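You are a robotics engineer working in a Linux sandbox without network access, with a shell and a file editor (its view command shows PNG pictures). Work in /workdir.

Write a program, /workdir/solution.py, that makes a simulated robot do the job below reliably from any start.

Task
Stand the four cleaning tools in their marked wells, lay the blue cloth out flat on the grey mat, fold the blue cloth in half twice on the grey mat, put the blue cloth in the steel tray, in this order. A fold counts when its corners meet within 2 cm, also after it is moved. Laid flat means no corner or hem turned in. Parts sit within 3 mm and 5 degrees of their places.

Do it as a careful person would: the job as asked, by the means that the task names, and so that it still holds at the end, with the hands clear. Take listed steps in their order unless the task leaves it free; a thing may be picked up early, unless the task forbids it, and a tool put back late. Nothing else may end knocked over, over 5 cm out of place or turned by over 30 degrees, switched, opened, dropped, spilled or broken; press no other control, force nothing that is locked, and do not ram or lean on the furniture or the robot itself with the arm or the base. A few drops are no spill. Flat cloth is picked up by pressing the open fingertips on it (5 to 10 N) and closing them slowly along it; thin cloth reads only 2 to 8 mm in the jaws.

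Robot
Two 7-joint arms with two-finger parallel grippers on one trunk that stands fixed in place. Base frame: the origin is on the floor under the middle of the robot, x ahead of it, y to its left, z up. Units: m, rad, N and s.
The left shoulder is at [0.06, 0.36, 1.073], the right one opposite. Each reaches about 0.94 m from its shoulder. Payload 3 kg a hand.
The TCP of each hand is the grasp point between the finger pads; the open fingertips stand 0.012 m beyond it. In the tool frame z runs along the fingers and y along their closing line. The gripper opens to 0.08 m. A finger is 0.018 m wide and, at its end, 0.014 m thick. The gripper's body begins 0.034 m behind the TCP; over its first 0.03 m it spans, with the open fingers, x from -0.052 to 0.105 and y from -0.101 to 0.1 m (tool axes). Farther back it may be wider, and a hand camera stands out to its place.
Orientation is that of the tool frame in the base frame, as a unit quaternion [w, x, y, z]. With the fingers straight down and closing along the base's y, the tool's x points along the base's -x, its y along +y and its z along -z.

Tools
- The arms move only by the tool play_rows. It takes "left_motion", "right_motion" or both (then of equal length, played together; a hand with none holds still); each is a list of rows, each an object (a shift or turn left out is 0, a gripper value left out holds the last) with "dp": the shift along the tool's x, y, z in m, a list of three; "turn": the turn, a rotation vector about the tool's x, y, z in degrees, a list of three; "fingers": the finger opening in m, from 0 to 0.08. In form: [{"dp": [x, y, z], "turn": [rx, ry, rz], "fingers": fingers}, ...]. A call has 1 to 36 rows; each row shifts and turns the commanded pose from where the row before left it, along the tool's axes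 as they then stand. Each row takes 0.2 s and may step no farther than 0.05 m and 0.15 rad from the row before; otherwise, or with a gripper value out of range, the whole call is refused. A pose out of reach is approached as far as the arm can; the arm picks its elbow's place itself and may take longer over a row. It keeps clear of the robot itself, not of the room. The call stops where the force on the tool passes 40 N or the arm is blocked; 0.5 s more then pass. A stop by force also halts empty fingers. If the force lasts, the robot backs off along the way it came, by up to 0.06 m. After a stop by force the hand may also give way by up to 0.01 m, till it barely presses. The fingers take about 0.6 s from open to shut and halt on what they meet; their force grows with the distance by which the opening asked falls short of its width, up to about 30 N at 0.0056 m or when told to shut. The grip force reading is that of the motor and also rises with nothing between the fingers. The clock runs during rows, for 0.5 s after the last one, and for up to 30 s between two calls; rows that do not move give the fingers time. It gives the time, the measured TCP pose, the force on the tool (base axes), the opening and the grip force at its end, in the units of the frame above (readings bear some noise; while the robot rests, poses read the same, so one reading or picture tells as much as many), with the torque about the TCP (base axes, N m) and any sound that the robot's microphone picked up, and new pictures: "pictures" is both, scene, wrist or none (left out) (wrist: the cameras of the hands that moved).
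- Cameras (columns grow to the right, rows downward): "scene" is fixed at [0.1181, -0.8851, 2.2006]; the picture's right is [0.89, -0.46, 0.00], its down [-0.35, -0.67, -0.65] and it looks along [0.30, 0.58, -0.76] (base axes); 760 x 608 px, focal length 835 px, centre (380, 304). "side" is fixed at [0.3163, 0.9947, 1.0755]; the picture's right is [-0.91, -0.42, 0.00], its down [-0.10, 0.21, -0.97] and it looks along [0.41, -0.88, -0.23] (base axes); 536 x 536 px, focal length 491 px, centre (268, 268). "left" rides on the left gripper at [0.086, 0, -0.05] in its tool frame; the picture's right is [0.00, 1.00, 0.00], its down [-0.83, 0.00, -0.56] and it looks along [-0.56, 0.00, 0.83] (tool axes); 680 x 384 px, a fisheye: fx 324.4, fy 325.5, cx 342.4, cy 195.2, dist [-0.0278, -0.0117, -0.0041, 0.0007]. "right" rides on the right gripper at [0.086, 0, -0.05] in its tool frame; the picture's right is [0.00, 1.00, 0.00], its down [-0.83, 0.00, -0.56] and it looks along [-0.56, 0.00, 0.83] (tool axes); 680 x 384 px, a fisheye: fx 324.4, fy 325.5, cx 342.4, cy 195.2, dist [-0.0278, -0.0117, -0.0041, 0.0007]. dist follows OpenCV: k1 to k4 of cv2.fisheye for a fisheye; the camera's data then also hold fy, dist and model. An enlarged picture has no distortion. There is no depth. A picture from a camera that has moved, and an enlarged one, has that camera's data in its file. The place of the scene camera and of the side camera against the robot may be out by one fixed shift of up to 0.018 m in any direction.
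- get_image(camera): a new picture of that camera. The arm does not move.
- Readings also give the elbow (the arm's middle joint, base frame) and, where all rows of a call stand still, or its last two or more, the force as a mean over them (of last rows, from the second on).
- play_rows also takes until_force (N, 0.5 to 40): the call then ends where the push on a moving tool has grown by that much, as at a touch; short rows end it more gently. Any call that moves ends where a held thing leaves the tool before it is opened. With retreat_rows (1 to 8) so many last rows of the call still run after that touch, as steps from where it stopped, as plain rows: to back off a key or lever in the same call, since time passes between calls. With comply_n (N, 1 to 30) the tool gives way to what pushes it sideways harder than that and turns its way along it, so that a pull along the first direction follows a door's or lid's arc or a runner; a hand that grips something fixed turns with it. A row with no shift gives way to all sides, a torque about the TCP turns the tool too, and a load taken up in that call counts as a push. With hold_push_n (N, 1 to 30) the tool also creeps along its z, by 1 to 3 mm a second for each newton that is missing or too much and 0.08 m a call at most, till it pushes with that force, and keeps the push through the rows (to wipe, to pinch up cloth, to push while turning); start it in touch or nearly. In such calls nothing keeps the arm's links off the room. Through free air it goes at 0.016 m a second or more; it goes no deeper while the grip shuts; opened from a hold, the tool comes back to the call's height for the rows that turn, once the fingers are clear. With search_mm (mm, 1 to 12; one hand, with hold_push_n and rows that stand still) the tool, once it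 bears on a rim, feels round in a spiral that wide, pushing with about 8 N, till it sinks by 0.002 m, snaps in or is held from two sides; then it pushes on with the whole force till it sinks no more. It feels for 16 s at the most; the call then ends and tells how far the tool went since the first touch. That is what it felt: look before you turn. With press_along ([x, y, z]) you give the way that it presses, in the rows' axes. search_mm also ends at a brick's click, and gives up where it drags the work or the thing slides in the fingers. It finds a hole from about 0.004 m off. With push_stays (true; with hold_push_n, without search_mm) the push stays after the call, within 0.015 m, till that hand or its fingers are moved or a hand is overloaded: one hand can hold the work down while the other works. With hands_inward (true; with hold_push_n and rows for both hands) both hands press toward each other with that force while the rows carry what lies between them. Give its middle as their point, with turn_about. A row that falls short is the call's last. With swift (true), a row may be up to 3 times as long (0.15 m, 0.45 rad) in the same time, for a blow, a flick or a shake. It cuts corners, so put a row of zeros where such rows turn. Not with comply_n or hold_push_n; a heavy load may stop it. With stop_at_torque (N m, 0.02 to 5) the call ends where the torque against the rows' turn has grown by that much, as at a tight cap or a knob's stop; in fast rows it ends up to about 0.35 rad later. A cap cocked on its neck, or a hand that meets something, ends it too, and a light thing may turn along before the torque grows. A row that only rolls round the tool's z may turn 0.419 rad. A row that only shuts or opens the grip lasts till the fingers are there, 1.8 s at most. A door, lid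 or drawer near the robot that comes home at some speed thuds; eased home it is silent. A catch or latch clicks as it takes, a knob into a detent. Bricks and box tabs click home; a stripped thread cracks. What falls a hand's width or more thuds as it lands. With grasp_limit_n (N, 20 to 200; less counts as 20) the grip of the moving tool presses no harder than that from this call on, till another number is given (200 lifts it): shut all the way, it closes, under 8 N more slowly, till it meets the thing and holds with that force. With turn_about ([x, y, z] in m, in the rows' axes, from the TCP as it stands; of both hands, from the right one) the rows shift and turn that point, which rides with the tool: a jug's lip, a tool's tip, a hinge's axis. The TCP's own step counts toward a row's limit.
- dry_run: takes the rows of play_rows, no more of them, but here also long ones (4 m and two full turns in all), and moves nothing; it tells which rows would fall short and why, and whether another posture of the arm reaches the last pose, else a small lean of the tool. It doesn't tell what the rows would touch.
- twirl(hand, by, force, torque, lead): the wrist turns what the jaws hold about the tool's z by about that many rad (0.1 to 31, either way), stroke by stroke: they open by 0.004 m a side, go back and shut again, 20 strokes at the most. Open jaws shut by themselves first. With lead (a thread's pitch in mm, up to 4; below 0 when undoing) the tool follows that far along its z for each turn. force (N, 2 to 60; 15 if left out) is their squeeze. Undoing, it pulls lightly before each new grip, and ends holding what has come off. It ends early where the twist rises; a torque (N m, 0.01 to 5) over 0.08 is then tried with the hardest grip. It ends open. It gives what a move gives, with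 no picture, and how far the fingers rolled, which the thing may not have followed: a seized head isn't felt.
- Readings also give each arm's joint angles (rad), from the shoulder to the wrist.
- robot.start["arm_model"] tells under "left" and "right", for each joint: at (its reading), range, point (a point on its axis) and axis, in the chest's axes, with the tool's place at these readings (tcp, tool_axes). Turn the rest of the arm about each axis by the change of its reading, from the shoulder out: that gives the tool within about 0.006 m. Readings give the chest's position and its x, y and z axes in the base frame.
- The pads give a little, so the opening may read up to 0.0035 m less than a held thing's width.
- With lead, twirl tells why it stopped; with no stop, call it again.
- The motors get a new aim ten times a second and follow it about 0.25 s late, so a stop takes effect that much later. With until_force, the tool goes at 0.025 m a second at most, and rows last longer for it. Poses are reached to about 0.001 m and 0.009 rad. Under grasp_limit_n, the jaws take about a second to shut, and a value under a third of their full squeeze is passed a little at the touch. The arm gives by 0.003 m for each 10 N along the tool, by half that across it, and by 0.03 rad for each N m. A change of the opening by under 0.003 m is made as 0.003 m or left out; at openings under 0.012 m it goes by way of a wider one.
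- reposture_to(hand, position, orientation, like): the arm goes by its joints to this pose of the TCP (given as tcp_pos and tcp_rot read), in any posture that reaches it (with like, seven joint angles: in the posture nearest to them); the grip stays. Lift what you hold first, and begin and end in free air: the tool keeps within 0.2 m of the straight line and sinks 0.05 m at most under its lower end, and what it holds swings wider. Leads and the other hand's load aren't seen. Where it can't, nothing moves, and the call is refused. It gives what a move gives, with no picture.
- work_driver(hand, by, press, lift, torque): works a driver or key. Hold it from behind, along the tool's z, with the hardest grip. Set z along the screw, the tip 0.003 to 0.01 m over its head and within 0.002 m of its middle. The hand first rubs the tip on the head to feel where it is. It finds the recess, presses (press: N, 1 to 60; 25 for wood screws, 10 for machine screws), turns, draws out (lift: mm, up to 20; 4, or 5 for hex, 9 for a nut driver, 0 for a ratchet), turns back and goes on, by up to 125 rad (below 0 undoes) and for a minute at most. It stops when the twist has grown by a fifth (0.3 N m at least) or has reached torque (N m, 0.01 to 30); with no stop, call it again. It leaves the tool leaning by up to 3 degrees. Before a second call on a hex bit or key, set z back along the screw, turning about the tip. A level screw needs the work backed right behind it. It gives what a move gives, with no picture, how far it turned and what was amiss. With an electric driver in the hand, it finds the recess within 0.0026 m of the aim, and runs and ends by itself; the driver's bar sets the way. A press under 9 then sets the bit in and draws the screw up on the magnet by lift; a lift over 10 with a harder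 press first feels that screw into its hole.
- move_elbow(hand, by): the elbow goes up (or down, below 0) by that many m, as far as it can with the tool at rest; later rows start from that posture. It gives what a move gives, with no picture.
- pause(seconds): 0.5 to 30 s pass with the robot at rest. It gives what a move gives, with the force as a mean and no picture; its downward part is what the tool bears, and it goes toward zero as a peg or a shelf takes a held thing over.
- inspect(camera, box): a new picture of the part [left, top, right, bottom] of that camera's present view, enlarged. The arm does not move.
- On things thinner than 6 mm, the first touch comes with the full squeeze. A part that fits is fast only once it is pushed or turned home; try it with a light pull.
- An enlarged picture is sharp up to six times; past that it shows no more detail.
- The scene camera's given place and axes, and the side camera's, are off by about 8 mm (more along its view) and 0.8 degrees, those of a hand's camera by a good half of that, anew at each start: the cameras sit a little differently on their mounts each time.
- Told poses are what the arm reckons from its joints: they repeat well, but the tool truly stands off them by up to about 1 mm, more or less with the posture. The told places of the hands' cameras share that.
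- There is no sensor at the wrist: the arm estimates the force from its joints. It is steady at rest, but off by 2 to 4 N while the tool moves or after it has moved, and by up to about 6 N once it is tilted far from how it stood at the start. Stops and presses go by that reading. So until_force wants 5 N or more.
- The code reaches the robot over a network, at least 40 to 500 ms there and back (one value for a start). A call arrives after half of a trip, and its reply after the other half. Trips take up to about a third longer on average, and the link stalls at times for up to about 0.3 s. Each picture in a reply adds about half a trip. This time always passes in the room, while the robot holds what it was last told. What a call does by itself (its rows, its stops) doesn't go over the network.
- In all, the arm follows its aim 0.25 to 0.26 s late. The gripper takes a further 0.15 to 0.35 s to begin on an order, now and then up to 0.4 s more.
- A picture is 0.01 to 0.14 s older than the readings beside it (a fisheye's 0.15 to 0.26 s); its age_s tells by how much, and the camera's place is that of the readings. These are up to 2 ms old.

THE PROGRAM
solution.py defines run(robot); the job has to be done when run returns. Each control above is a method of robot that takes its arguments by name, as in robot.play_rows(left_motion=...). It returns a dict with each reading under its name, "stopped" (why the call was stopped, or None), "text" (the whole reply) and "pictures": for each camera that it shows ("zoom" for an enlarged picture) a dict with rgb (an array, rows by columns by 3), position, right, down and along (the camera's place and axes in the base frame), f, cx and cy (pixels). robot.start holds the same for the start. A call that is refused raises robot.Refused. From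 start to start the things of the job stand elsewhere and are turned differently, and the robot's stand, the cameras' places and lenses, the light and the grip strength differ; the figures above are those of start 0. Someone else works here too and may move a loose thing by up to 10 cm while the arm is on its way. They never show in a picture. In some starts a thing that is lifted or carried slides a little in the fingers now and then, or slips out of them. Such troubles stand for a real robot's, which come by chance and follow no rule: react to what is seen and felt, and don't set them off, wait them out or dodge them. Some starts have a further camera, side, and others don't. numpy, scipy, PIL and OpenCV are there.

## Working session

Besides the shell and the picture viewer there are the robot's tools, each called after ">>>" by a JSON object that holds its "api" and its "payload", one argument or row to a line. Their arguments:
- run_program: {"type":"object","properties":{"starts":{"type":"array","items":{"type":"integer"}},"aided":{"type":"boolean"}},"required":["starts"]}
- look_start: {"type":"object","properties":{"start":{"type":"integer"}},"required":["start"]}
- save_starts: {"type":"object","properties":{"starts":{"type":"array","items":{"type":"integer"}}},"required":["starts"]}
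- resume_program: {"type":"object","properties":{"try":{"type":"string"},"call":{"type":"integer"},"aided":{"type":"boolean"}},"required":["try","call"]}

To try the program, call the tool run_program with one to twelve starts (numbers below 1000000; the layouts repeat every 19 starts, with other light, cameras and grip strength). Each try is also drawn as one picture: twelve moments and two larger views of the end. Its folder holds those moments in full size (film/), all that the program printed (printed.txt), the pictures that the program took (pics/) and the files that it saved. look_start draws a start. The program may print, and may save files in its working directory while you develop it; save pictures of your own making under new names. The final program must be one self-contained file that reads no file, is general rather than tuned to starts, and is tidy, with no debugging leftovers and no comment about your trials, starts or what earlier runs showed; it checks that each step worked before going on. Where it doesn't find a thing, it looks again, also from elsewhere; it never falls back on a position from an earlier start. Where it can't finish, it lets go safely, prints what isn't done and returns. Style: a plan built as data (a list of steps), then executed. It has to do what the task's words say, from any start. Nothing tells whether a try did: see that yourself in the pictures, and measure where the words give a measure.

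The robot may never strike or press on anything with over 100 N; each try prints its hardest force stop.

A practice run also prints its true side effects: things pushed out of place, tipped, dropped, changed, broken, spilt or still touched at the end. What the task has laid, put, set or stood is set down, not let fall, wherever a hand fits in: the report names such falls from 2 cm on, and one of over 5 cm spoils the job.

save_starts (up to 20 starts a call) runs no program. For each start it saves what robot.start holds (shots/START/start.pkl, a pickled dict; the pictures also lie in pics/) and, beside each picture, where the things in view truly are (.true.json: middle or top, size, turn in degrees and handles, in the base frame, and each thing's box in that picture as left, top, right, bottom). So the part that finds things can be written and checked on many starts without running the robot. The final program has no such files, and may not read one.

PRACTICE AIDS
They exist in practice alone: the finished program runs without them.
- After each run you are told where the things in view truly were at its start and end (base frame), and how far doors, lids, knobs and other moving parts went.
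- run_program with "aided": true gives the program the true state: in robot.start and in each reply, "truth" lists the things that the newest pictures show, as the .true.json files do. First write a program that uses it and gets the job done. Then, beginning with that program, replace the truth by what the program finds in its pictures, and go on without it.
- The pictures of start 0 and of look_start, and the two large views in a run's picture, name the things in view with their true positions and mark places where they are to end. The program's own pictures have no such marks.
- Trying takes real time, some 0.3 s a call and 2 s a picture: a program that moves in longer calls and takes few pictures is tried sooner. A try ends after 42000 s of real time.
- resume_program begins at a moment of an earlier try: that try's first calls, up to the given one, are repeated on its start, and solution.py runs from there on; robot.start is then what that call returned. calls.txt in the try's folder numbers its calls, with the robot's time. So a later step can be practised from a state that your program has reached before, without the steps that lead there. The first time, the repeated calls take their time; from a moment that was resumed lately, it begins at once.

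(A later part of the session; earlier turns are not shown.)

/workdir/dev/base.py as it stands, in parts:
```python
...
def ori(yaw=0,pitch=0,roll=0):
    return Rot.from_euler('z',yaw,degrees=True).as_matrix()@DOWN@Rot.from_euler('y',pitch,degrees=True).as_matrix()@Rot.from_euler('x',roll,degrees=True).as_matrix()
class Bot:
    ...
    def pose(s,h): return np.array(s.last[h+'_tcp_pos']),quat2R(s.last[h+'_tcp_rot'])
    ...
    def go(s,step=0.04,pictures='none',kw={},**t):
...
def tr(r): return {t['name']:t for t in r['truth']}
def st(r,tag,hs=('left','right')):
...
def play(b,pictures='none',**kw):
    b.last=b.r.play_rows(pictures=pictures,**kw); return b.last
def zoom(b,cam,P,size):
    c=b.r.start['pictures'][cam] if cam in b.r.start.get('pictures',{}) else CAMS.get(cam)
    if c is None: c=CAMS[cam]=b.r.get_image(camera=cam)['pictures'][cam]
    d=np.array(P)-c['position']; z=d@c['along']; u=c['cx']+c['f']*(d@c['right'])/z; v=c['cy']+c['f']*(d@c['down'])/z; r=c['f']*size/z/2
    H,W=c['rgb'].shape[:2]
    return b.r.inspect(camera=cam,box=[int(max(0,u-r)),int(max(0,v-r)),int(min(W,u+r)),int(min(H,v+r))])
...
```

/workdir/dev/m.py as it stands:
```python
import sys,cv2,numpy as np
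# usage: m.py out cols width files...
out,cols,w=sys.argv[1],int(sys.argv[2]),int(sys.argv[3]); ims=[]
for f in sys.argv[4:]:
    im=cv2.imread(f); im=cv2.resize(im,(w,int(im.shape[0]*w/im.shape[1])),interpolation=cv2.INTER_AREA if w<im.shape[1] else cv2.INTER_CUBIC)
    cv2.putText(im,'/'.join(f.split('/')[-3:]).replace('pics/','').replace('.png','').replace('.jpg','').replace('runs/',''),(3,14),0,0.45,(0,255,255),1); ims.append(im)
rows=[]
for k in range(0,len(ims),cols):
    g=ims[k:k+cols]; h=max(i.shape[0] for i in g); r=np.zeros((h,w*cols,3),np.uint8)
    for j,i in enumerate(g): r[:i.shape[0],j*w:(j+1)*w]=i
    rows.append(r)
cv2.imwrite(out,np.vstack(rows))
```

```bash
cd /workdir; R=$(ls -d runs/* | tail -1); cat $R/printed.txt; ls $R/pics/*.png
```

```text
[4s t=2.9] above: r p[0.5872, -0.2818, 0.8003] F[-0.5, 0.3, 1.8] o0.0281 g0.1
     cloth [[0.568, -0.313, 0.741], [0.723, -0.351, 0.741], [0.626, -0.121, 0.749], [0.561, -0.05, 0.741]] 0.51 0.763
[8s t=4.3] near: r p[0.5868, -0.2828, 0.7604] F[-0.6, -0.6, 0.7] o0.0281 g0.0
     cloth [[0.568, -0.313, 0.741], [0.723, -0.351, 0.741], [0.626, -0.121, 0.749], [0.561, -0.05, 0.741]] 0.51 0.763
[17s t=6.2] touch: r p[0.587, -0.2827, 0.7538] F[0.1, -0.7, 1.2] o0.0281 g0.2 STOP stopped in row 6 (right hand): the force on the tool changed by as much as was asked; the commanded pose now lies on the row's line, as far along as the tool got
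     ["stopped in row 6 (right hand): the force on the tool changed by as much as was asked; the commanded pose now lies on the row's line, as far along as the tool got"]
     cloth [[0.568, -0.313, 0.74], [0.723, -0.351, 0.741], [0.626, -0.121, 0.749], [0.561, -0.05, 0.741]] 0.51 0.763
[28s t=7.5] still: r p[0.587, -0.2827, 0.7538] F[0.1, -0.6, 1.0] o0.0281 g0.0
     cloth [[0.568, -0.313, 0.74], [0.723, -0.351, 0.741], [0.626, -0.121, 0.749], [0.561, -0.05, 0.741]] 0.51 0.763
[43s t=9.2] press: r p[0.5874, -0.2829, 0.7536] F[-1.5, 0.6, 6.9] o0.0277 g0.1
     cloth [[0.569, -0.313, 0.74], [0.723, -0.351, 0.741], [0.626, -0.121, 0.749], [0.561, -0.05, 0.741]] 0.51 0.763
[111s t=17.1] close: r p[0.5879, -0.2828, 0.7536] F[1.5, 0.0, 6.8] o0.0016 g15.6
     cloth [[0.559, -0.293, 0.741], [0.72, -0.353, 0.741], [0.626, -0.123, 0.749], [0.555, -0.057, 0.741]] 0.49 0.764
[122s t=18.5] lift: r p[0.5865, -0.2828, 0.7768] F[0.1, -0.6, -0.1] o0.0016 g15.2
     cloth [[0.557, -0.292, 0.759], [0.718, -0.352, 0.741], [0.625, -0.123, 0.749], [0.558, -0.054, 0.741]] 0.51 0.771
[147s t=21.5] lift: r p[0.586, -0.2824, 0.9495] F[0.3, -1.4, 0.1] o0.0016 g15.7
     cloth [[0.557, -0.29, 0.928], [0.68, -0.366, 0.741], [0.602, -0.153, 0.741], [0.506, -0.168, 0.743]] 0.43 0.944
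[177s t=25.0] lift: r p[0.5872, -0.1322, 1.1503] F[0.0, -0.8, -0.1] o0.0016 g15.2
     cloth [[0.558, -0.14, 1.129], [0.649, -0.145, 0.888], [0.594, -0.058, 0.89], [0.546, -0.207, 0.919]] 0.12 1.145
[206s t=28.3] over: r p[0.69, 0.0453, 1.1501] F[0.5, 0.3, 1.8] o0.0016 g15.7
     ['right hand out of reach, approached as far as the arm can: row 9 (row 9: the arm is stretched; short by 0.013 m and 0.0 rad)']
     cloth [[0.661, 0.036, 1.131], [0.749, 0.005, 0.89], [0.674, 0.101, 0.884], [0.664, -0.05, 0.925]] 0.12 1.145
[219s t=29.9] over: r p[0.6908, 0.0463, 1.1486] F[-0.3, -1.4, 1.1] o0.0016 g15.6
     ['right hand out of reach, approached as far as the arm can: row 1 (row 1: the arm is stretched; short by 0.023 m and 0.0 rad)']
     cloth [[0.661, 0.038, 1.129], [0.759, 0.045, 0.889], [0.683, 0.119, 0.887], [0.679, -0.034, 0.919]] 0.12 1.143
[254s t=34.9] laid: r p[0.5959, 0.055, 0.7594] F[0.9, -2.1, 3.2] o0.0016 g15.4
     cloth [[0.572, 0.046, 0.754], [0.707, 0.043, 0.743], [0.652, 0.12, 0.757], [0.58, 0.018, 0.743]] 0.22 0.782
[287s t=37.3] open: r p[0.5959, 0.0547, 0.7588] F[0.5, -1.5, 2.5] o0.0394 g0.0
     cloth [[0.57, 0.04, 0.751], [0.706, 0.057, 0.743], [0.65, 0.133, 0.756], [0.584, 0.027, 0.742]] 0.23 0.782
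[307s t=39.5] look: r p[0.6537, 0.1451, 0.9402] F[1.8, -0.5, 0.3] o0.0796 g0.0
     ['right hand out of reach, approached as far as the arm can: row 6 (row 6: the arm is stretched; short by 0.01 m and 0.0 rad)']
     cloth [[0.573, -0.01, 0.743], [0.71, 0.057, 0.743], [0.653, 0.134, 0.757], [0.584, 0.032, 0.743]] 0.26 0.785
runs/003_start0/pics/000_left.png
runs/003_start0/pics/000_right.png
runs/003_start0/pics/000_scene.png
runs/003_start0/pics/000_side.png
runs/003_start0/pics/002_right.png
runs/003_start0/pics/006_right.png
runs/003_start0/pics/007_right.png
runs/003_start0/pics/009_right.png
runs/003_start0/pics/010_zoom.png
runs/003_start0/pics/011_right.png
runs/003_start0/pics/011_scene.png
runs/003_start0/pics/012_zoom.png
runs/003_start0/pics/013_right.png
runs/003_start0/pics/013_scene.png
runs/003_start0/pics/014_zoom.png
runs/003_start0/pics/015_left.png
runs/003_start0/pics/015_right.png
runs/003_start0/pics/015_scene.png
runs/003_start0/pics/016_zoom.png
runs/003_start0/pics/018_right.png
runs/003_start0/pics/018_scene.png
runs/003_start0/pics/019_zoom.png
runs/003_start0/pics/021_right.png
runs/003_start0/pics/021_scene.png
runs/003_start0/pics/022_zoom.png
```

```bash
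cd /workdir; P=runs/003_start0/pics; python3 dev/m.py dev/o.jpg 3 640 $P/002_right.png $P/006_right.png $P/007_right.png $P/009_right.png $P/011_right.png $P/021_right.png $P/0{10,12,14,16,19,22}_zoom.png; cat runs/003_start0/calls.txt
```

```text
1 2.9 s play_rows
2 4.3 s play_rows
3 6.2 s play_rows
4 7.5 s play_rows
5 9.2 s play_rows
6 17.1 s play_rows
7 18.5 s play_rows
8 18.8 s inspect
9 21.5 s play_rows
10 21.9 s inspect
11 25.0 s play_rows
12 25.4 s inspect
13 28.3 s play_rows
14 28.9 s inspect
15 29.9 s play_rows
16 34.9 s play_rows
17 35.3 s inspect
18 37.3 s play_rows
19 39.5 s play_rows
20 40.0 s inspect
```

View /workdir/dev/o.jpg

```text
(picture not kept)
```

```bash
cd /workdir; cat >> dev/base.py <<'E'
def ori2(yaw=0,lean=0,az=0):
    """yaw about vertical; fingers then lean by `lean` degrees toward azimuth az"""
    a=np.radians(az); ax=np.array([np.sin(a),-np.cos(a),0])
    return Rot.from_rotvec(ax*np.radians(lean)).as_matrix()@ori(yaw)
def path(b,ways,ns,pictures='none',**kw):
    """ways: {hand:[(p,R[,f]),...]}, ns rows per segment"""
    rows={}
    for h,W in ways.items():
        p,R=b.pose(h); rows[h]=[]
        for w,n in zip(W,ns):
            p1=np.array(w[0],float); R1=w[1] if w[1] is not None else R
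            rows[h]+=b.rows(p,R,p1,R1,n,w[2] if len(w)>2 else None); p,R=p1,R1
    N=sum(ns)
    for k in range(0,N,36):
        b.last=b.r.play_rows(**{h+'_motion':r[k:k+36] for h,r in rows.items()},pictures=pictures if k+36>=N else 'none',**kw)
        if b.last['stopped']: break
    return b.last
def both(hs,rows): return {h+'_motion':rows for h in hs}
def closing(w,step=0.004):
    fs=list(np.arange(w-step,0.004,-step))+[0,0,0,0]
    return [{'fingers':float(f),'dp':[0.00002*(-1)**i,0,0]} for i,f in enumerate(fs)]
LR=('left','right')
V=lambda *a: np.array(a,float)
E
cat dev/base.py > solution.py; cat >> solution.py <<'E'
def run(robot):
    b=Bot(robot)
    T=tr(robot.start); C=np.array(T['blue cloth']['own_corners']); m=np.array(T['grey mat'].get('top') or T['grey mat']['centre'])
    C[:,2]=0; m[2]=0; Z=V(0,0,1)
    e=(C[3]-C[0]); e/=np.linalg.norm(e); n=np.array([e[1],-e[0],0])
    pr=C[0]+0.02*e+0.006*n; pl=C[3]-0.011*e+0.002*n
    yaw=np.degrees(np.arctan2(e[1],e[0]))-90
    Rr=ori(yaw+90); Rl=ori(yaw-90)
    st(b.go(right=(pr+0.9*Z,Rr,0.03),left=(pl+0.98*Z,Rl,0.03)),'above')
    st(b.go(right=(pr+0.758*Z,Rr),left=(pl+0.758*Z,Rl),pictures='wrist'),'near')
    st(play(b,**both(LR,[{}]*5),hold_push_n=7),'press')
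    st(play(b,**both(LR,closing(0.03)),hold_push_n=7,pictures='wrist'),'close')
    st(b.go(right=(pr+0.80*Z,Rr),left=(pl+0.80*Z,Rl),step=0.015,pictures='wrist'),'lift')
    d=np.linalg.norm(pr-pl)/2; y=m[1]-0.03
    c=(pr+pl)/2
    st(path(b,{'right':[(pr+0.03*n+1.06*Z,Rr)],'left':[(pl+0.03*n+1.06*Z,Rl)]},[9],pictures='wrist'),'up')
    zoom(b,'side',c+0.9*Z,0.5)
    Rr=ori(90);Rl=ori(-90); Rr2=ori2(90,35,15); Rl2=ori2(-90,35,0)
    x=m[0]+0.12
    st(path(b,{'right':[(V(m[0]-0.1,y-d,1.06),Rr),(V(x,y-d,1.03),Rr2)],'left':[(V(m[0]-0.1,y+d,1.06),Rl),(V(x,y+d,1.03),Rl2)]},[9,7],pictures='both'),'over')
    zoom(b,'side',m+0.9*Z,0.5)
    x1=m[0]-0.15
    st(path(b,{'right':[(V(x,y-d,1.0),Rr2),(V(x1+0.03,y-d,0.785),Rr),(V(x1,y-d,0.757),Rr)],'left':[(V(x,y+d,1.0),Rl2),(V(x1+0.03,y+d,0.785),Rl),(V(x1,y+d,0.757),Rl)]},[1,13,3],pictures='wrist'),'laid')
    zoom(b,'side',m+0.76*Z,0.45)
    st(path(b,{'right':[(V(x1,y-d,0.7571),Rr,0.035),(V(x1,y-d,0.757),Rr),(V(x1,y-d,0.8),Rr),(V(x1,y-d-0.05,0.98),Rr)],'left':[(V(x1,y+d,0.7571),Rl,0.035),(V(x1,y+d,0.757),Rl),(V(x1,y+d,0.8),Rl),(V(x1,y+d+0.05,0.98),Rl)]},[2,2,3,5],pictures='both'),'off')
    zoom(b,'side',m+0.76*Z,0.45)
E
```

```text
(no output)
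```

>>> {"api": "run_program", "payload": {
  "starts": [0,3,5],
  "aided": true
}}

```text
start 0: the program ran to its end; ended at 31 s after 13 calls; force stops 0; side effects: none; picture: runs/004_start0/film.png
truly, at the start (base frame, m): dust blower middle [0.562, 0.526, 0.797], turned 94.0 degrees; dropper bottle middle [0.863, 0.533, 0.785], turned 16.0 degrees; swab tube middle [0.635, 0.5, 0.789], turned -106.0 degrees; lens brush middle [0.76, 0.489, 0.791], turned -67.0 degrees; blue cloth middle [0.635, -0.203, 0.746], its own corners [[0.568, -0.313, 0.741], [0.723, -0.351, 0.741], [0.626, -0.121, 0.749], [0.561, -0.05, 0.741]], 51% lying open; grey mat top [0.718, 0.165, 0.742], turned -90.0 degrees; steel tray top [0.863, -0.16, 0.744], turned -90.0 degrees
truly, at the end (base frame, m): dust blower middle [0.562, 0.526, 0.797], turned 94.0 degrees; dropper bottle middle [0.863, 0.533, 0.785], turned 16.0 degrees; swab tube middle [0.635, 0.5, 0.789], turned -106.0 degrees; lens brush middle [0.76, 0.489, 0.791], turned -67.0 degrees; blue cloth middle [0.721, 0.06, 0.752], its own corners [[0.556, -0.002, 0.745], [0.758, 0.027, 0.743], [0.776, 0.05, 0.76], [0.697, 0.094, 0.743]], 32% lying open; grey mat top [0.718, 0.165, 0.742], turned -90.0 degrees; steel tray top [0.863, -0.16, 0.744], turned -90.0 degrees; steel tray middle [0.863, -0.16, 0.752], turned -90.0 degrees
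[7s t=3.5] above: l p[0.5628, -0.0612, 0.9792] F[0.0, -1.6, 0.7] o0.03 g0.0 r p[0.5738, -0.293, 0.901] F[-1.3, 1.1, 0.9] o0.03 g0.1
     cloth [[0.568, -0.313, 0.741], [0.723, -0.351, 0.741], [0.626, -0.121, 0.749], [0.561, -0.05, 0.741]] 0.51 0.763
[18s t=5.4] near: l p[0.564, -0.0606, 0.7598] F[0.1, -1.2, 0.7] o0.03 g0.1 r p[0.5726, -0.2937, 0.7579] F[-0.3, 0.4, 1.5] o0.03 g0.1
     cloth [[0.568, -0.313, 0.741], [0.723, -0.351, 0.741], [0.627, -0.121, 0.75], [0.566, -0.048, 0.741]] 0.51 0.764
[37s t=7.4] press: l p[0.5647, -0.0605, 0.7539] F[-0.7, -0.9, 5.8] o0.0296 g0.1 r p[0.5738, -0.2934, 0.7535] F[0.1, 0.1, 6.7] o0.0296 g0.0
     cloth [[0.569, -0.313, 0.741], [0.722, -0.35, 0.741], [0.626, -0.12, 0.751], [0.568, -0.047, 0.741]] 0.5 0.763
[84s t=12.3] close: l p[0.5656, -0.0615, 0.7536] F[-2.3, 0.7, 6.7] o0.0 g22.9 r p[0.5733, -0.293, 0.7536] F[0.7, 0.5, 6.8] o0.0016 g29.9
     cloth [[0.566, -0.309, 0.74], [0.71, -0.349, 0.741], [0.62, -0.118, 0.75], [0.557, -0.049, 0.74]] 0.49 0.763
[104s t=14.0] lift: l p[0.5625, -0.0596, 0.7963] F[0.3, -1.9, -0.6] o0.0 g23.5 r p[0.5724, -0.2926, 0.796] F[1.1, 0.3, -1.2] o0.0016 g30.3
     cloth [[0.57, -0.307, 0.784], [0.712, -0.35, 0.741], [0.615, -0.123, 0.747], [0.542, -0.061, 0.741]] 0.49 0.793
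[136s t=16.8] up: l p[0.5941, -0.0592, 1.0602] F[-0.3, -0.5, -0.5] o0.0 g23.3 r p[0.603, -0.2924, 1.0604] F[0.9, 0.3, 0.8] o0.0016 g30.3
     cloth [[0.598, -0.308, 1.044], [0.562, -0.274, 0.808], [0.658, -0.326, 0.818], [0.547, -0.211, 0.857]] 0.14 1.058
[182s t=21.4] over: l p[0.8366, 0.2525, 1.0285] F[-1.1, 0.7, -0.6] o0.0 g23.0 r p[0.8375, 0.0196, 1.0307] F[-1.1, -1.8, 0.9] o0.0016 g29.6
     cloth [[0.843, 0.008, 1.014], [0.853, 0.033, 0.782], [0.932, 0.013, 0.799], [0.777, 0.066, 0.832]] 0.13 1.03
[224s t=26.1] laid: l p[0.5675, 0.2505, 0.7567] F[0.9, -1.4, 0.7] o0.0 g23.1 r p[0.5695, 0.0192, 0.7563] F[0.3, 0.8, 1.5] o0.0016 g30.4
     cloth [[0.567, 0.002, 0.743], [0.758, 0.027, 0.743], [0.774, 0.05, 0.76], [0.697, 0.094, 0.743]] 0.31 0.786
[254s t=29.9] off: l p[0.5696, 0.3018, 0.9808] F[0.8, -0.9, -1.3] o0.0351 g0.1 r p[0.569, -0.0311, 0.9795] F[0.5, -0.5, -0.2] o0.0347 g0.0
     cloth [[0.556, -0.002, 0.745], [0.758, 0.027, 0.743], [0.776, 0.05, 0.76], [0.697, 0.094, 0.743]] 0.32 0.785

start 3: the program ran to its end; ended at 30 s after 13 calls; force stops 0; side effects: none; picture: runs/004_start3/film.png
truly, at the start (base frame, m): dust blower middle [0.575, 0.518, 0.797], turned 129.0 degrees; dropper bottle middle [0.842, 0.517, 0.785], turned 152.0 degrees; swab tube middle [0.763, 0.512, 0.789], turned -84.0 degrees; lens brush middle [0.635, 0.493, 0.791], turned -96.0 degrees; blue cloth middle [0.601, -0.191, 0.746], its own corners [[0.514, -0.286, 0.741], [0.659, -0.353, 0.741], [0.609, -0.109, 0.749], [0.559, -0.026, 0.741]], 51% lying open; grey mat top [0.718, 0.165, 0.742], turned -90.0 degrees; steel tray top [0.863, -0.16, 0.744], turned -90.0 degrees; steel tray middle [0.863, -0.16, 0.752], turned -90.0 degrees
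truly, at the end (base frame, m): dust blower middle [0.575, 0.518, 0.797], turned 129.0 degrees; dropper bottle middle [0.842, 0.517, 0.785], turned 152.0 degrees; swab tube middle [0.763, 0.512, 0.789], turned -84.0 degrees; lens brush middle [0.635, 0.493, 0.791], turned -96.0 degrees; blue cloth middle [0.715, 0.055, 0.753], its own corners [[0.571, -0.012, 0.744], [0.722, 0.1, 0.743], [0.807, -0.035, 0.748], [0.692, 0.111, 0.743]], 43% lying open; grey mat top [0.718, 0.165, 0.742], turned -90.0 degrees; steel tray top [0.863, -0.16, 0.744], turned -90.0 degrees; steel tray middle [0.863, -0.16, 0.752], turned -90.0 degrees
[10s t=4.9] above: l p[0.5577, -0.0379, 0.9791] F[0.6, -0.9, 0.9] o0.0304 g0.0 r p[0.5229, -0.2684, 0.9] F[0.2, -0.9, 0.0] o0.0304 g0.1
     cloth [[0.514, -0.286, 0.741], [0.659, -0.353, 0.741], [0.609, -0.109, 0.749], [0.559, -0.026, 0.741]] 0.51 0.763
[22s t=6.7] near: l p[0.5587, -0.0382, 0.7583] F[-0.1, -1.8, 1.2] o0.0304 g0.1 r p[0.5227, -0.2669, 0.7581] F[0.8, -0.3, 0.0] o0.0304 g0.1
     cloth [[0.514, -0.286, 0.741], [0.658, -0.353, 0.741], [0.609, -0.109, 0.75], [0.564, -0.026, 0.741]] 0.51 0.763
[39s t=8.5] press: l p[0.5594, -0.038, 0.7537] F[0.8, -0.3, 6.1] o0.03 g0.2 r p[0.5242, -0.2662, 0.7531] F[-0.8, -1.1, 6.7] o0.03 g0.0
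     cloth [[0.515, -0.286, 0.741], [0.658, -0.353, 0.741], [0.608, -0.108, 0.751], [0.565, -0.026, 0.741]] 0.5 0.763
[88s t=13.7] close: l p[0.5603, -0.0387, 0.7542] F[1.3, -0.6, 6.5] o0.0 g31.5 r p[0.5242, -0.2662, 0.7533] F[1.1, -0.6, 7.2] o0.0017 g40.3
     cloth [[0.508, -0.278, 0.74], [0.647, -0.348, 0.741], [0.602, -0.105, 0.75], [0.553, -0.024, 0.74]] 0.5 0.763
[109s t=15.2] lift: l p[0.5582, -0.0357, 0.7969] F[0.8, -1.1, -0.4] o0.0 g31.2 r p[0.522, -0.2678, 0.7971] F[-0.4, -2.0, -0.6] o0.0017 g39.6
     cloth [[0.508, -0.281, 0.785], [0.648, -0.349, 0.741], [0.595, -0.11, 0.747], [0.536, -0.036, 0.741]] 0.5 0.794
[141s t=17.8] up: l p[0.5898, -0.0439, 1.0596] F[0.5, -1.0, 0.4] o0.0 g31.1 r p[0.5536, -0.2723, 1.0599] F[-0.5, 0.5, -0.5] o0.0017 g40.4
     cloth [[0.545, -0.286, 1.048], [0.502, -0.215, 0.813], [0.669, -0.237, 0.758], [0.515, -0.179, 0.859]] 0.17 1.057
[182s t=22.0] over: l p[0.8388, 0.2517, 1.0307] F[0.9, -0.3, 1.4] o0.0 g30.7 r p[0.8369, 0.0202, 1.0304] F[0.0, 0.4, -0.7] o0.0017 g40.2
     cloth [[0.841, 0.007, 1.013], [0.842, 0.048, 0.778], [0.915, -0.017, 0.741], [0.794, 0.042, 0.826]] 0.14 1.03
[220s t=26.4] laid: l p[0.5679, 0.2497, 0.7571] F[1.4, -1.0, 0.0] o0.0 g31.1 r p[0.5692, 0.0184, 0.756] F[0.4, 0.1, -0.3] o0.0017 g40.7
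     cloth [[0.567, 0.0, 0.743], [0.722, 0.1, 0.743], [0.806, -0.035, 0.753], [0.692, 0.111, 0.743]] 0.42 0.78
[239s t=29.8] off: l p[0.5694, 0.3022, 0.9798] F[0.9, -1.1, 0.3] o0.035 g0.1 r p[0.5686, -0.031, 0.98] F[0.5, -0.9, -0.7] o0.0347 g0.0
     cloth [[0.571, -0.012, 0.744], [0.722, 0.1, 0.743], [0.807, -0.035, 0.748], [0.692, 0.111, 0.743]] 0.43 0.778

start 5: the program ran to its end; ended at 32 s after 13 calls; force stops 0; side effects: none; picture: runs/004_start5/film.png
truly, at the start (base frame, m): dust blower middle [0.397, 0.436, 0.797], turned -87.0 degrees; dropper bottle middle [0.774, 0.473, 0.785], turned 68.0 degrees; swab tube middle [0.562, 0.49, 0.789], turned -58.0 degrees; lens brush middle [0.464, 0.42, 0.791], turned -97.0 degrees; blue cloth middle [0.434, -0.216, 0.746], its own corners [[0.363, -0.328, 0.741], [0.521, -0.365, 0.741], [0.426, -0.135, 0.749], [0.362, -0.062, 0.741]], 51% lying open; grey mat top [0.568, 0.115, 0.742], turned -90.0 degrees; steel tray top [0.713, -0.21, 0.744], turned -90.0 degrees; steel tray middle [0.713, -0.21, 0.752], turned -90.0 degrees
truly, at the end (base frame, m): dust blower middle [0.397, 0.436, 0.797], turned -87.0 degrees; dropper bottle middle [0.774, 0.473, 0.785], turned 68.0 degrees; swab tube middle [0.562, 0.49, 0.789], turned -58.0 degrees; lens brush middle [0.464, 0.42, 0.791], turned -97.0 degrees; blue cloth middle [0.578, -0.015, 0.75], its own corners [[0.426, -0.053, 0.748], [0.664, 0.02, 0.743], [0.552, -0.026, 0.743], [0.637, 0.056, 0.752]], 37% lying open; grey mat top [0.568, 0.115, 0.742], turned -90.0 degrees; steel tray top [0.713, -0.21, 0.744], turned -90.0 degrees; steel tray middle [0.713, -0.21, 0.752], turned -90.0 degrees
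[9s t=4.0] above: l p[0.365, -0.0719, 0.9807] F[-1.0, 0.8, 0.6] o0.0304 g0.2 r p[0.3686, -0.3074, 0.8999] F[1.4, 1.1, 0.8] o0.03 g0.1
     cloth [[0.363, -0.328, 0.741], [0.521, -0.365, 0.741], [0.426, -0.135, 0.749], [0.362, -0.062, 0.741]] 0.51 0.763
[26s t=6.6] near: l p[0.3626, -0.0736, 0.7581] F[0.3, 1.0, 0.4] o0.0304 g0.1 r p[0.3696, -0.3087, 0.7587] F[0.2, -0.3, 1.1] o0.03 g0.0
     cloth [[0.363, -0.328, 0.741], [0.521, -0.365, 0.741], [0.426, -0.135, 0.75], [0.367, -0.06, 0.741]] 0.51 0.763
[44s t=8.4] press: l p[0.3638, -0.0739, 0.7534] F[-0.5, -1.1, 7.4] o0.03 g0.1 r p[0.3698, -0.3087, 0.754] F[-0.6, 0.5, 3.0] o0.0297 g0.1
     cloth [[0.363, -0.328, 0.741], [0.521, -0.365, 0.741], [0.425, -0.134, 0.752], [0.368, -0.061, 0.741]] 0.5 0.763
[83s t=12.3] close: l p[0.3637, -0.0741, 0.7535] F[0.7, -0.7, 7.1] o0.0 g16.1 r p[0.3699, -0.3092, 0.7544] F[-1.0, -0.8, 9.0] o0.001 g21.2
     cloth [[0.378, -0.328, 0.741], [0.513, -0.362, 0.741], [0.418, -0.132, 0.75], [0.352, -0.062, 0.741]] 0.5 0.763
[101s t=14.0] lift: l p[0.3633, -0.0724, 0.7974] F[1.2, 1.0, -0.6] o0.0 g17.1 r p[0.3679, -0.3078, 0.7981] F[1.2, 0.7, 0.6] o0.001 g21.0
     cloth [[0.354, -0.324, 0.777], [0.513, -0.363, 0.741], [0.417, -0.135, 0.748], [0.348, -0.064, 0.741]] 0.51 0.793
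[138s t=17.4] up: l p[0.3946, -0.0729, 1.0593] F[-0.1, -0.3, -0.7] o0.0 g16.9 r p[0.3984, -0.3082, 1.0608] F[0.1, 0.2, 0.3] o0.001 g21.1
     cloth [[0.386, -0.325, 1.042], [0.36, -0.296, 0.788], [0.318, -0.345, 0.776], [0.417, -0.224, 0.828]] 0.12 1.055
[183s t=22.1] over: l p[0.688, 0.2032, 1.0305] F[0.4, 0.8, 1.0] o0.0 g16.5 r p[0.6882, -0.0336, 1.0297] F[0.9, 0.3, 1.4] o0.001 g20.9
     cloth [[0.687, -0.047, 1.004], [0.65, 0.008, 0.761], [0.561, -0.025, 0.743], [0.748, 0.039, 0.801]] 0.18 1.026
[221s t=26.7] laid: l p[0.4194, 0.2028, 0.7555] F[1.4, 0.3, 0.9] o0.0 g16.7 r p[0.4173, -0.0312, 0.7581] F[1.0, -0.7, 2.3] o0.001 g21.3
     cloth [[0.427, -0.05, 0.745], [0.664, 0.02, 0.743], [0.552, -0.026, 0.743], [0.637, 0.056, 0.752]] 0.37 0.776
[246s t=31.0] off: l p[0.4187, 0.2528, 0.9809] F[0.1, 0.1, -0.6] o0.035 g0.0 r p[0.419, -0.0823, 0.9797] F[0.1, -0.8, 0.3] o0.035 g0.1
     cloth [[0.426, -0.053, 0.748], [0.664, 0.02, 0.743], [0.552, -0.026, 0.743], [0.637, 0.056, 0.752]] 0.37 0.776
```

```bash
cd /workdir; for R in $(ls -d runs/* | tail -3); do echo $R; cat $R/printed.txt; ls $R/pics/*.png | xargs -n1 basename | tr '\n' ' '; done
```

```text
runs/004_start0
[7s t=3.5] above: l p[0.5628, -0.0612, 0.9792] F[0.0, -1.6, 0.7] o0.03 g0.0 r p[0.5738, -0.293, 0.901] F[-1.3, 1.1, 0.9] o0.03 g0.1
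     cloth [[0.568, -0.313, 0.741], [0.723, -0.351, 0.741], [0.626, -0.121, 0.749], [0.561, -0.05, 0.741]] 0.51 0.763
[18s t=5.4] near: l p[0.564, -0.0606, 0.7598] F[0.1, -1.2, 0.7] o0.03 g0.1 r p[0.5726, -0.2937, 0.7579] F[-0.3, 0.4, 1.5] o0.03 g0.1
     cloth [[0.568, -0.313, 0.741], [0.723, -0.351, 0.741], [0.627, -0.121, 0.75], [0.566, -0.048, 0.741]] 0.51 0.764
[37s t=7.4] press: l p[0.5647, -0.0605, 0.7539] F[-0.7, -0.9, 5.8] o0.0296 g0.1 r p[0.5738, -0.2934, 0.7535] F[0.1, 0.1, 6.7] o0.0296 g0.0
     cloth [[0.569, -0.313, 0.741], [0.722, -0.35, 0.741], [0.626, -0.12, 0.751], [0.568, -0.047, 0.741]] 0.5 0.763
[84s t=12.3] close: l p[0.5656, -0.0615, 0.7536] F[-2.3, 0.7, 6.7] o0.0 g22.9 r p[0.5733, -0.293, 0.7536] F[0.7, 0.5, 6.8] o0.0016 g29.9
     cloth [[0.566, -0.309, 0.74], [0.71, -0.349, 0.741], [0.62, -0.118, 0.75], [0.557, -0.049, 0.74]] 0.49 0.763
[104s t=14.0] lift: l p[0.5625, -0.0596, 0.7963] F[0.3, -1.9, -0.6] o0.0 g23.5 r p[0.5724, -0.2926, 0.796] F[1.1, 0.3, -1.2] o0.0016 g30.3
     cloth [[0.57, -0.307, 0.784], [0.712, -0.35, 0.741], [0.615, -0.123, 0.747], [0.542, -0.061, 0.741]] 0.49 0.793
[136s t=16.8] up: l p[0.5941, -0.0592, 1.0602] F[-0.3, -0.5, -0.5] o0.0 g23.3 r p[0.603, -0.2924, 1.0604] F[0.9, 0.3, 0.8] o0.0016 g30.3
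     cloth [[0.598, -0.308, 1.044], [0.562, -0.274, 0.808], [0.658, -0.326, 0.818], [0.547, -0.211, 0.857]] 0.14 1.058
[182s t=21.4] over: l p[0.8366, 0.2525, 1.0285] F[-1.1, 0.7, -0.6] o0.0 g23.0 r p[0.8375, 0.0196, 1.0307] F[-1.1, -1.8, 0.9] o0.0016 g29.6
     cloth [[0.843, 0.008, 1.014], [0.853, 0.033, 0.782], [0.932, 0.013, 0.799], [0.777, 0.066, 0.832]] 0.13 1.03
[224s t=26.1] laid: l p[0.5675, 0.2505, 0.7567] F[0.9, -1.4, 0.7] o0.0 g23.1 r p[0.5695, 0.0192, 0.7563] F[0.3, 0.8, 1.5] o0.0016 g30.4
     cloth [[0.567, 0.002, 0.743], [0.758, 0.027, 0.743], [0.774, 0.05, 0.76], [0.697, 0.094, 0.743]] 0.31 0.786
[254s t=29.9] off: l p[0.5696, 0.3018, 0.9808] F[0.8, -0.9, -1.3] o0.0351 g0.1 r p[0.569, -0.0311, 0.9795] F[0.5, -0.5, -0.2] o0.0347 g0.0
     cloth [[0.556, -0.002, 0.745], [0.758, 0.027, 0.743], [0.776, 0.05, 0.76], [0.697, 0.094, 0.743]] 0.32 0.785
000_left.png 000_right.png 000_scene.png 000_side.png 002_left.png 002_right.png 005_left.png 005_right.png 007_left.png 007_right.png 008_left.png 008_right.png 009_zoom.png 010_left.png 010_right.png 010_scene.png 011_zoom.png 012_left.png 012_right.png 013_zoom.png 015_left.png 015_right.png 015_scene.png 016_zoom.png runs/004_start3
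[10s t=4.9] above: l p[0.5577, -0.0379, 0.9791] F[0.6, -0.9, 0.9] o0.0304 g0.0 r p[0.5229, -0.2684, 0.9] F[0.2, -0.9, 0.0] o0.0304 g0.1
     cloth [[0.514, -0.286, 0.741], [0.659, -0.353, 0.741], [0.609, -0.109, 0.749], [0.559, -0.026, 0.741]] 0.51 0.763
[22s t=6.7] near: l p[0.5587, -0.0382, 0.7583] F[-0.1, -1.8, 1.2] o0.0304 g0.1 r p[0.5227, -0.2669, 0.7581] F[0.8, -0.3, 0.0] o0.0304 g0.1
     cloth [[0.514, -0.286, 0.741], [0.658, -0.353, 0.741], [0.609, -0.109, 0.75], [0.564, -0.026, 0.741]] 0.51 0.763
[39s t=8.5] press: l p[0.5594, -0.038, 0.7537] F[0.8, -0.3, 6.1] o0.03 g0.2 r p[0.5242, -0.2662, 0.7531] F[-0.8, -1.1, 6.7] o0.03 g0.0
     cloth [[0.515, -0.286, 0.741], [0.658, -0.353, 0.741], [0.608, -0.108, 0.751], [0.565, -0.026, 0.741]] 0.5 0.763
[88s t=13.7] close: l p[0.5603, -0.0387, 0.7542] F[1.3, -0.6, 6.5] o0.0 g31.5 r p[0.5242, -0.2662, 0.7533] F[1.1, -0.6, 7.2] o0.0017 g40.3
     cloth [[0.508, -0.278, 0.74], [0.647, -0.348, 0.741], [0.602, -0.105, 0.75], [0.553, -0.024, 0.74]] 0.5 0.763
[109s t=15.2] lift: l p[0.5582, -0.0357, 0.7969] F[0.8, -1.1, -0.4] o0.0 g31.2 r p[0.522, -0.2678, 0.7971] F[-0.4, -2.0, -0.6] o0.0017 g39.6
     cloth [[0.508, -0.281, 0.785], [0.648, -0.349, 0.741], [0.595, -0.11, 0.747], [0.536, -0.036, 0.741]] 0.5 0.794
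[141s t=17.8] up: l p[0.5898, -0.0439, 1.0596] F[0.5, -1.0, 0.4] o0.0 g31.1 r p[0.5536, -0.2723, 1.0599] F[-0.5, 0.5, -0.5] o0.0017 g40.4
     cloth [[0.545, -0.286, 1.048], [0.502, -0.215, 0.813], [0.669, -0.237, 0.758], [0.515, -0.179, 0.859]] 0.17 1.057
[182s t=22.0] over: l p[0.8388, 0.2517, 1.0307] F[0.9, -0.3, 1.4] o0.0 g30.7 r p[0.8369, 0.0202, 1.0304] F[0.0, 0.4, -0.7] o0.0017 g40.2
     cloth [[0.841, 0.007, 1.013], [0.842, 0.048, 0.778], [0.915, -0.017, 0.741], [0.794, 0.042, 0.826]] 0.14 1.03
[220s t=26.4] laid: l p[0.5679, 0.2497, 0.7571] F[1.4, -1.0, 0.0] o0.0 g31.1 r p[0.5692, 0.0184, 0.756] F[0.4, 0.1, -0.3] o0.0017 g40.7
     cloth [[0.567, 0.0, 0.743], [0.722, 0.1, 0.743], [0.806, -0.035, 0.753], [0.692, 0.111, 0.743]] 0.42 0.78
[239s t=29.8] off: l p[0.5694, 0.3022, 0.9798] F[0.9, -1.1, 0.3] o0.035 g0.1 r p[0.5686, -0.031, 0.98] F[0.5, -0.9, -0.7] o0.0347 g0.0
     cloth [[0.571, -0.012, 0.744], [0.722, 0.1, 0.743], [0.807, -0.035, 0.748], [0.692, 0.111, 0.743]] 0.43 0.778
000_left.png 000_right.png 000_scene.png 000_side.png 002_left.png 002_right.png 005_left.png 005_right.png 007_left.png 007_right.png 008_left.png 008_right.png 009_zoom.png 010_left.png 010_right.png 010_scene.png 011_zoom.png 012_left.png 012_right.png 013_zoom.png 014_left.png 014_right.png 014_scene.png 015_zoom.png runs/004_start5
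[9s t=4.0] above: l p[0.365, -0.0719, 0.9807] F[-1.0, 0.8, 0.6] o0.0304 g0.2 r p[0.3686, -0.3074, 0.8999] F[1.4, 1.1, 0.8] o0.03 g0.1
     cloth [[0.363, -0.328, 0.741], [0.521, -0.365, 0.741], [0.426, -0.135, 0.749], [0.362, -0.062, 0.741]] 0.51 0.763
[26s t=6.6] near: l p[0.3626, -0.0736, 0.7581] F[0.3, 1.0, 0.4] o0.0304 g0.1 r p[0.3696, -0.3087, 0.7587] F[0.2, -0.3, 1.1] o0.03 g0.0
     cloth [[0.363, -0.328, 0.741], [0.521, -0.365, 0.741], [0.426, -0.135, 0.75], [0.367, -0.06, 0.741]] 0.51 0.763
[44s t=8.4] press: l p[0.3638, -0.0739, 0.7534] F[-0.5, -1.1, 7.4] o0.03 g0.1 r p[0.3698, -0.3087, 0.754] F[-0.6, 0.5, 3.0] o0.0297 g0.1
     cloth [[0.363, -0.328, 0.741], [0.521, -0.365, 0.741], [0.425, -0.134, 0.752], [0.368, -0.061, 0.741]] 0.5 0.763
[83s t=12.3] close: l p[0.3637, -0.0741, 0.7535] F[0.7, -0.7, 7.1] o0.0 g16.1 r p[0.3699, -0.3092, 0.7544] F[-1.0, -0.8, 9.0] o0.001 g21.2
     cloth [[0.378, -0.328, 0.741], [0.513, -0.362, 0.741], [0.418, -0.132, 0.75], [0.352, -0.062, 0.741]] 0.5 0.763
[101s t=14.0] lift: l p[0.3633, -0.0724, 0.7974] F[1.2, 1.0, -0.6] o0.0 g17.1 r p[0.3679, -0.3078, 0.7981] F[1.2, 0.7, 0.6] o0.001 g21.0
     cloth [[0.354, -0.324, 0.777], [0.513, -0.363, 0.741], [0.417, -0.135, 0.748], [0.348, -0.064, 0.741]] 0.51 0.793
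[138s t=17.4] up: l p[0.3946, -0.0729, 1.0593] F[-0.1, -0.3, -0.7] o0.0 g16.9 r p[0.3984, -0.3082, 1.0608] F[0.1, 0.2, 0.3] o0.001 g21.1
     cloth [[0.386, -0.325, 1.042], [0.36, -0.296, 0.788], [0.318, -0.345, 0.776], [0.417, -0.224, 0.828]] 0.12 1.055
[183s t=22.1] over: l p[0.688, 0.2032, 1.0305] F[0.4, 0.8, 1.0] o0.0 g16.5 r p[0.6882, -0.0336, 1.0297] F[0.9, 0.3, 1.4] o0.001 g20.9
     cloth [[0.687, -0.047, 1.004], [0.65, 0.008, 0.761], [0.561, -0.025, 0.743], [0.748, 0.039, 0.801]] 0.18 1.026
[221s t=26.7] laid: l p[0.4194, 0.2028, 0.7555] F[1.4, 0.3, 0.9] o0.0 g16.7 r p[0.4173, -0.0312, 0.7581] F[1.0, -0.7, 2.3] o0.001 g21.3
     cloth [[0.427, -0.05, 0.745], [0.664, 0.02, 0.743], [0.552, -0.026, 0.743], [0.637, 0.056, 0.752]] 0.37 0.776
[246s t=31.0] off: l p[0.4187, 0.2528, 0.9809] F[0.1, 0.1, -0.6] o0.035 g0.0 r p[0.419, -0.0823, 0.9797] F[0.1, -0.8, 0.3] o0.035 g0.1
     cloth [[0.426, -0.053, 0.748], [0.664, 0.02, 0.743], [0.552, -0.026, 0.743], [0.637, 0.056, 0.752]] 0.37 0.776
000_left.png 000_right.png 000_scene.png 000_side.png 002_left.png 002_right.png 005_left.png 005_right.png 007_left.png 007_right.png 008_left.png 008_right.png 010_zoom.png 011_left.png 011_right.png 011_scene.png 012_zoom.png 013_left.png 013_right.png 014_zoom.png 015_left.png 015_right.png 015_scene.png 016_zoom.png 
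```

```bash
cd /workdir; P=runs/004_start0/pics; python3 dev/m.py dev/o.jpg 3 600 $P/002_left.png $P/005_left.png $P/007_left.png $P/002_right.png $P/005_right.png $P/007_right.png runs/004_start3/pics/{009_zoom,011_zoom,015_zoom}.png
```

```text
(no output)
```

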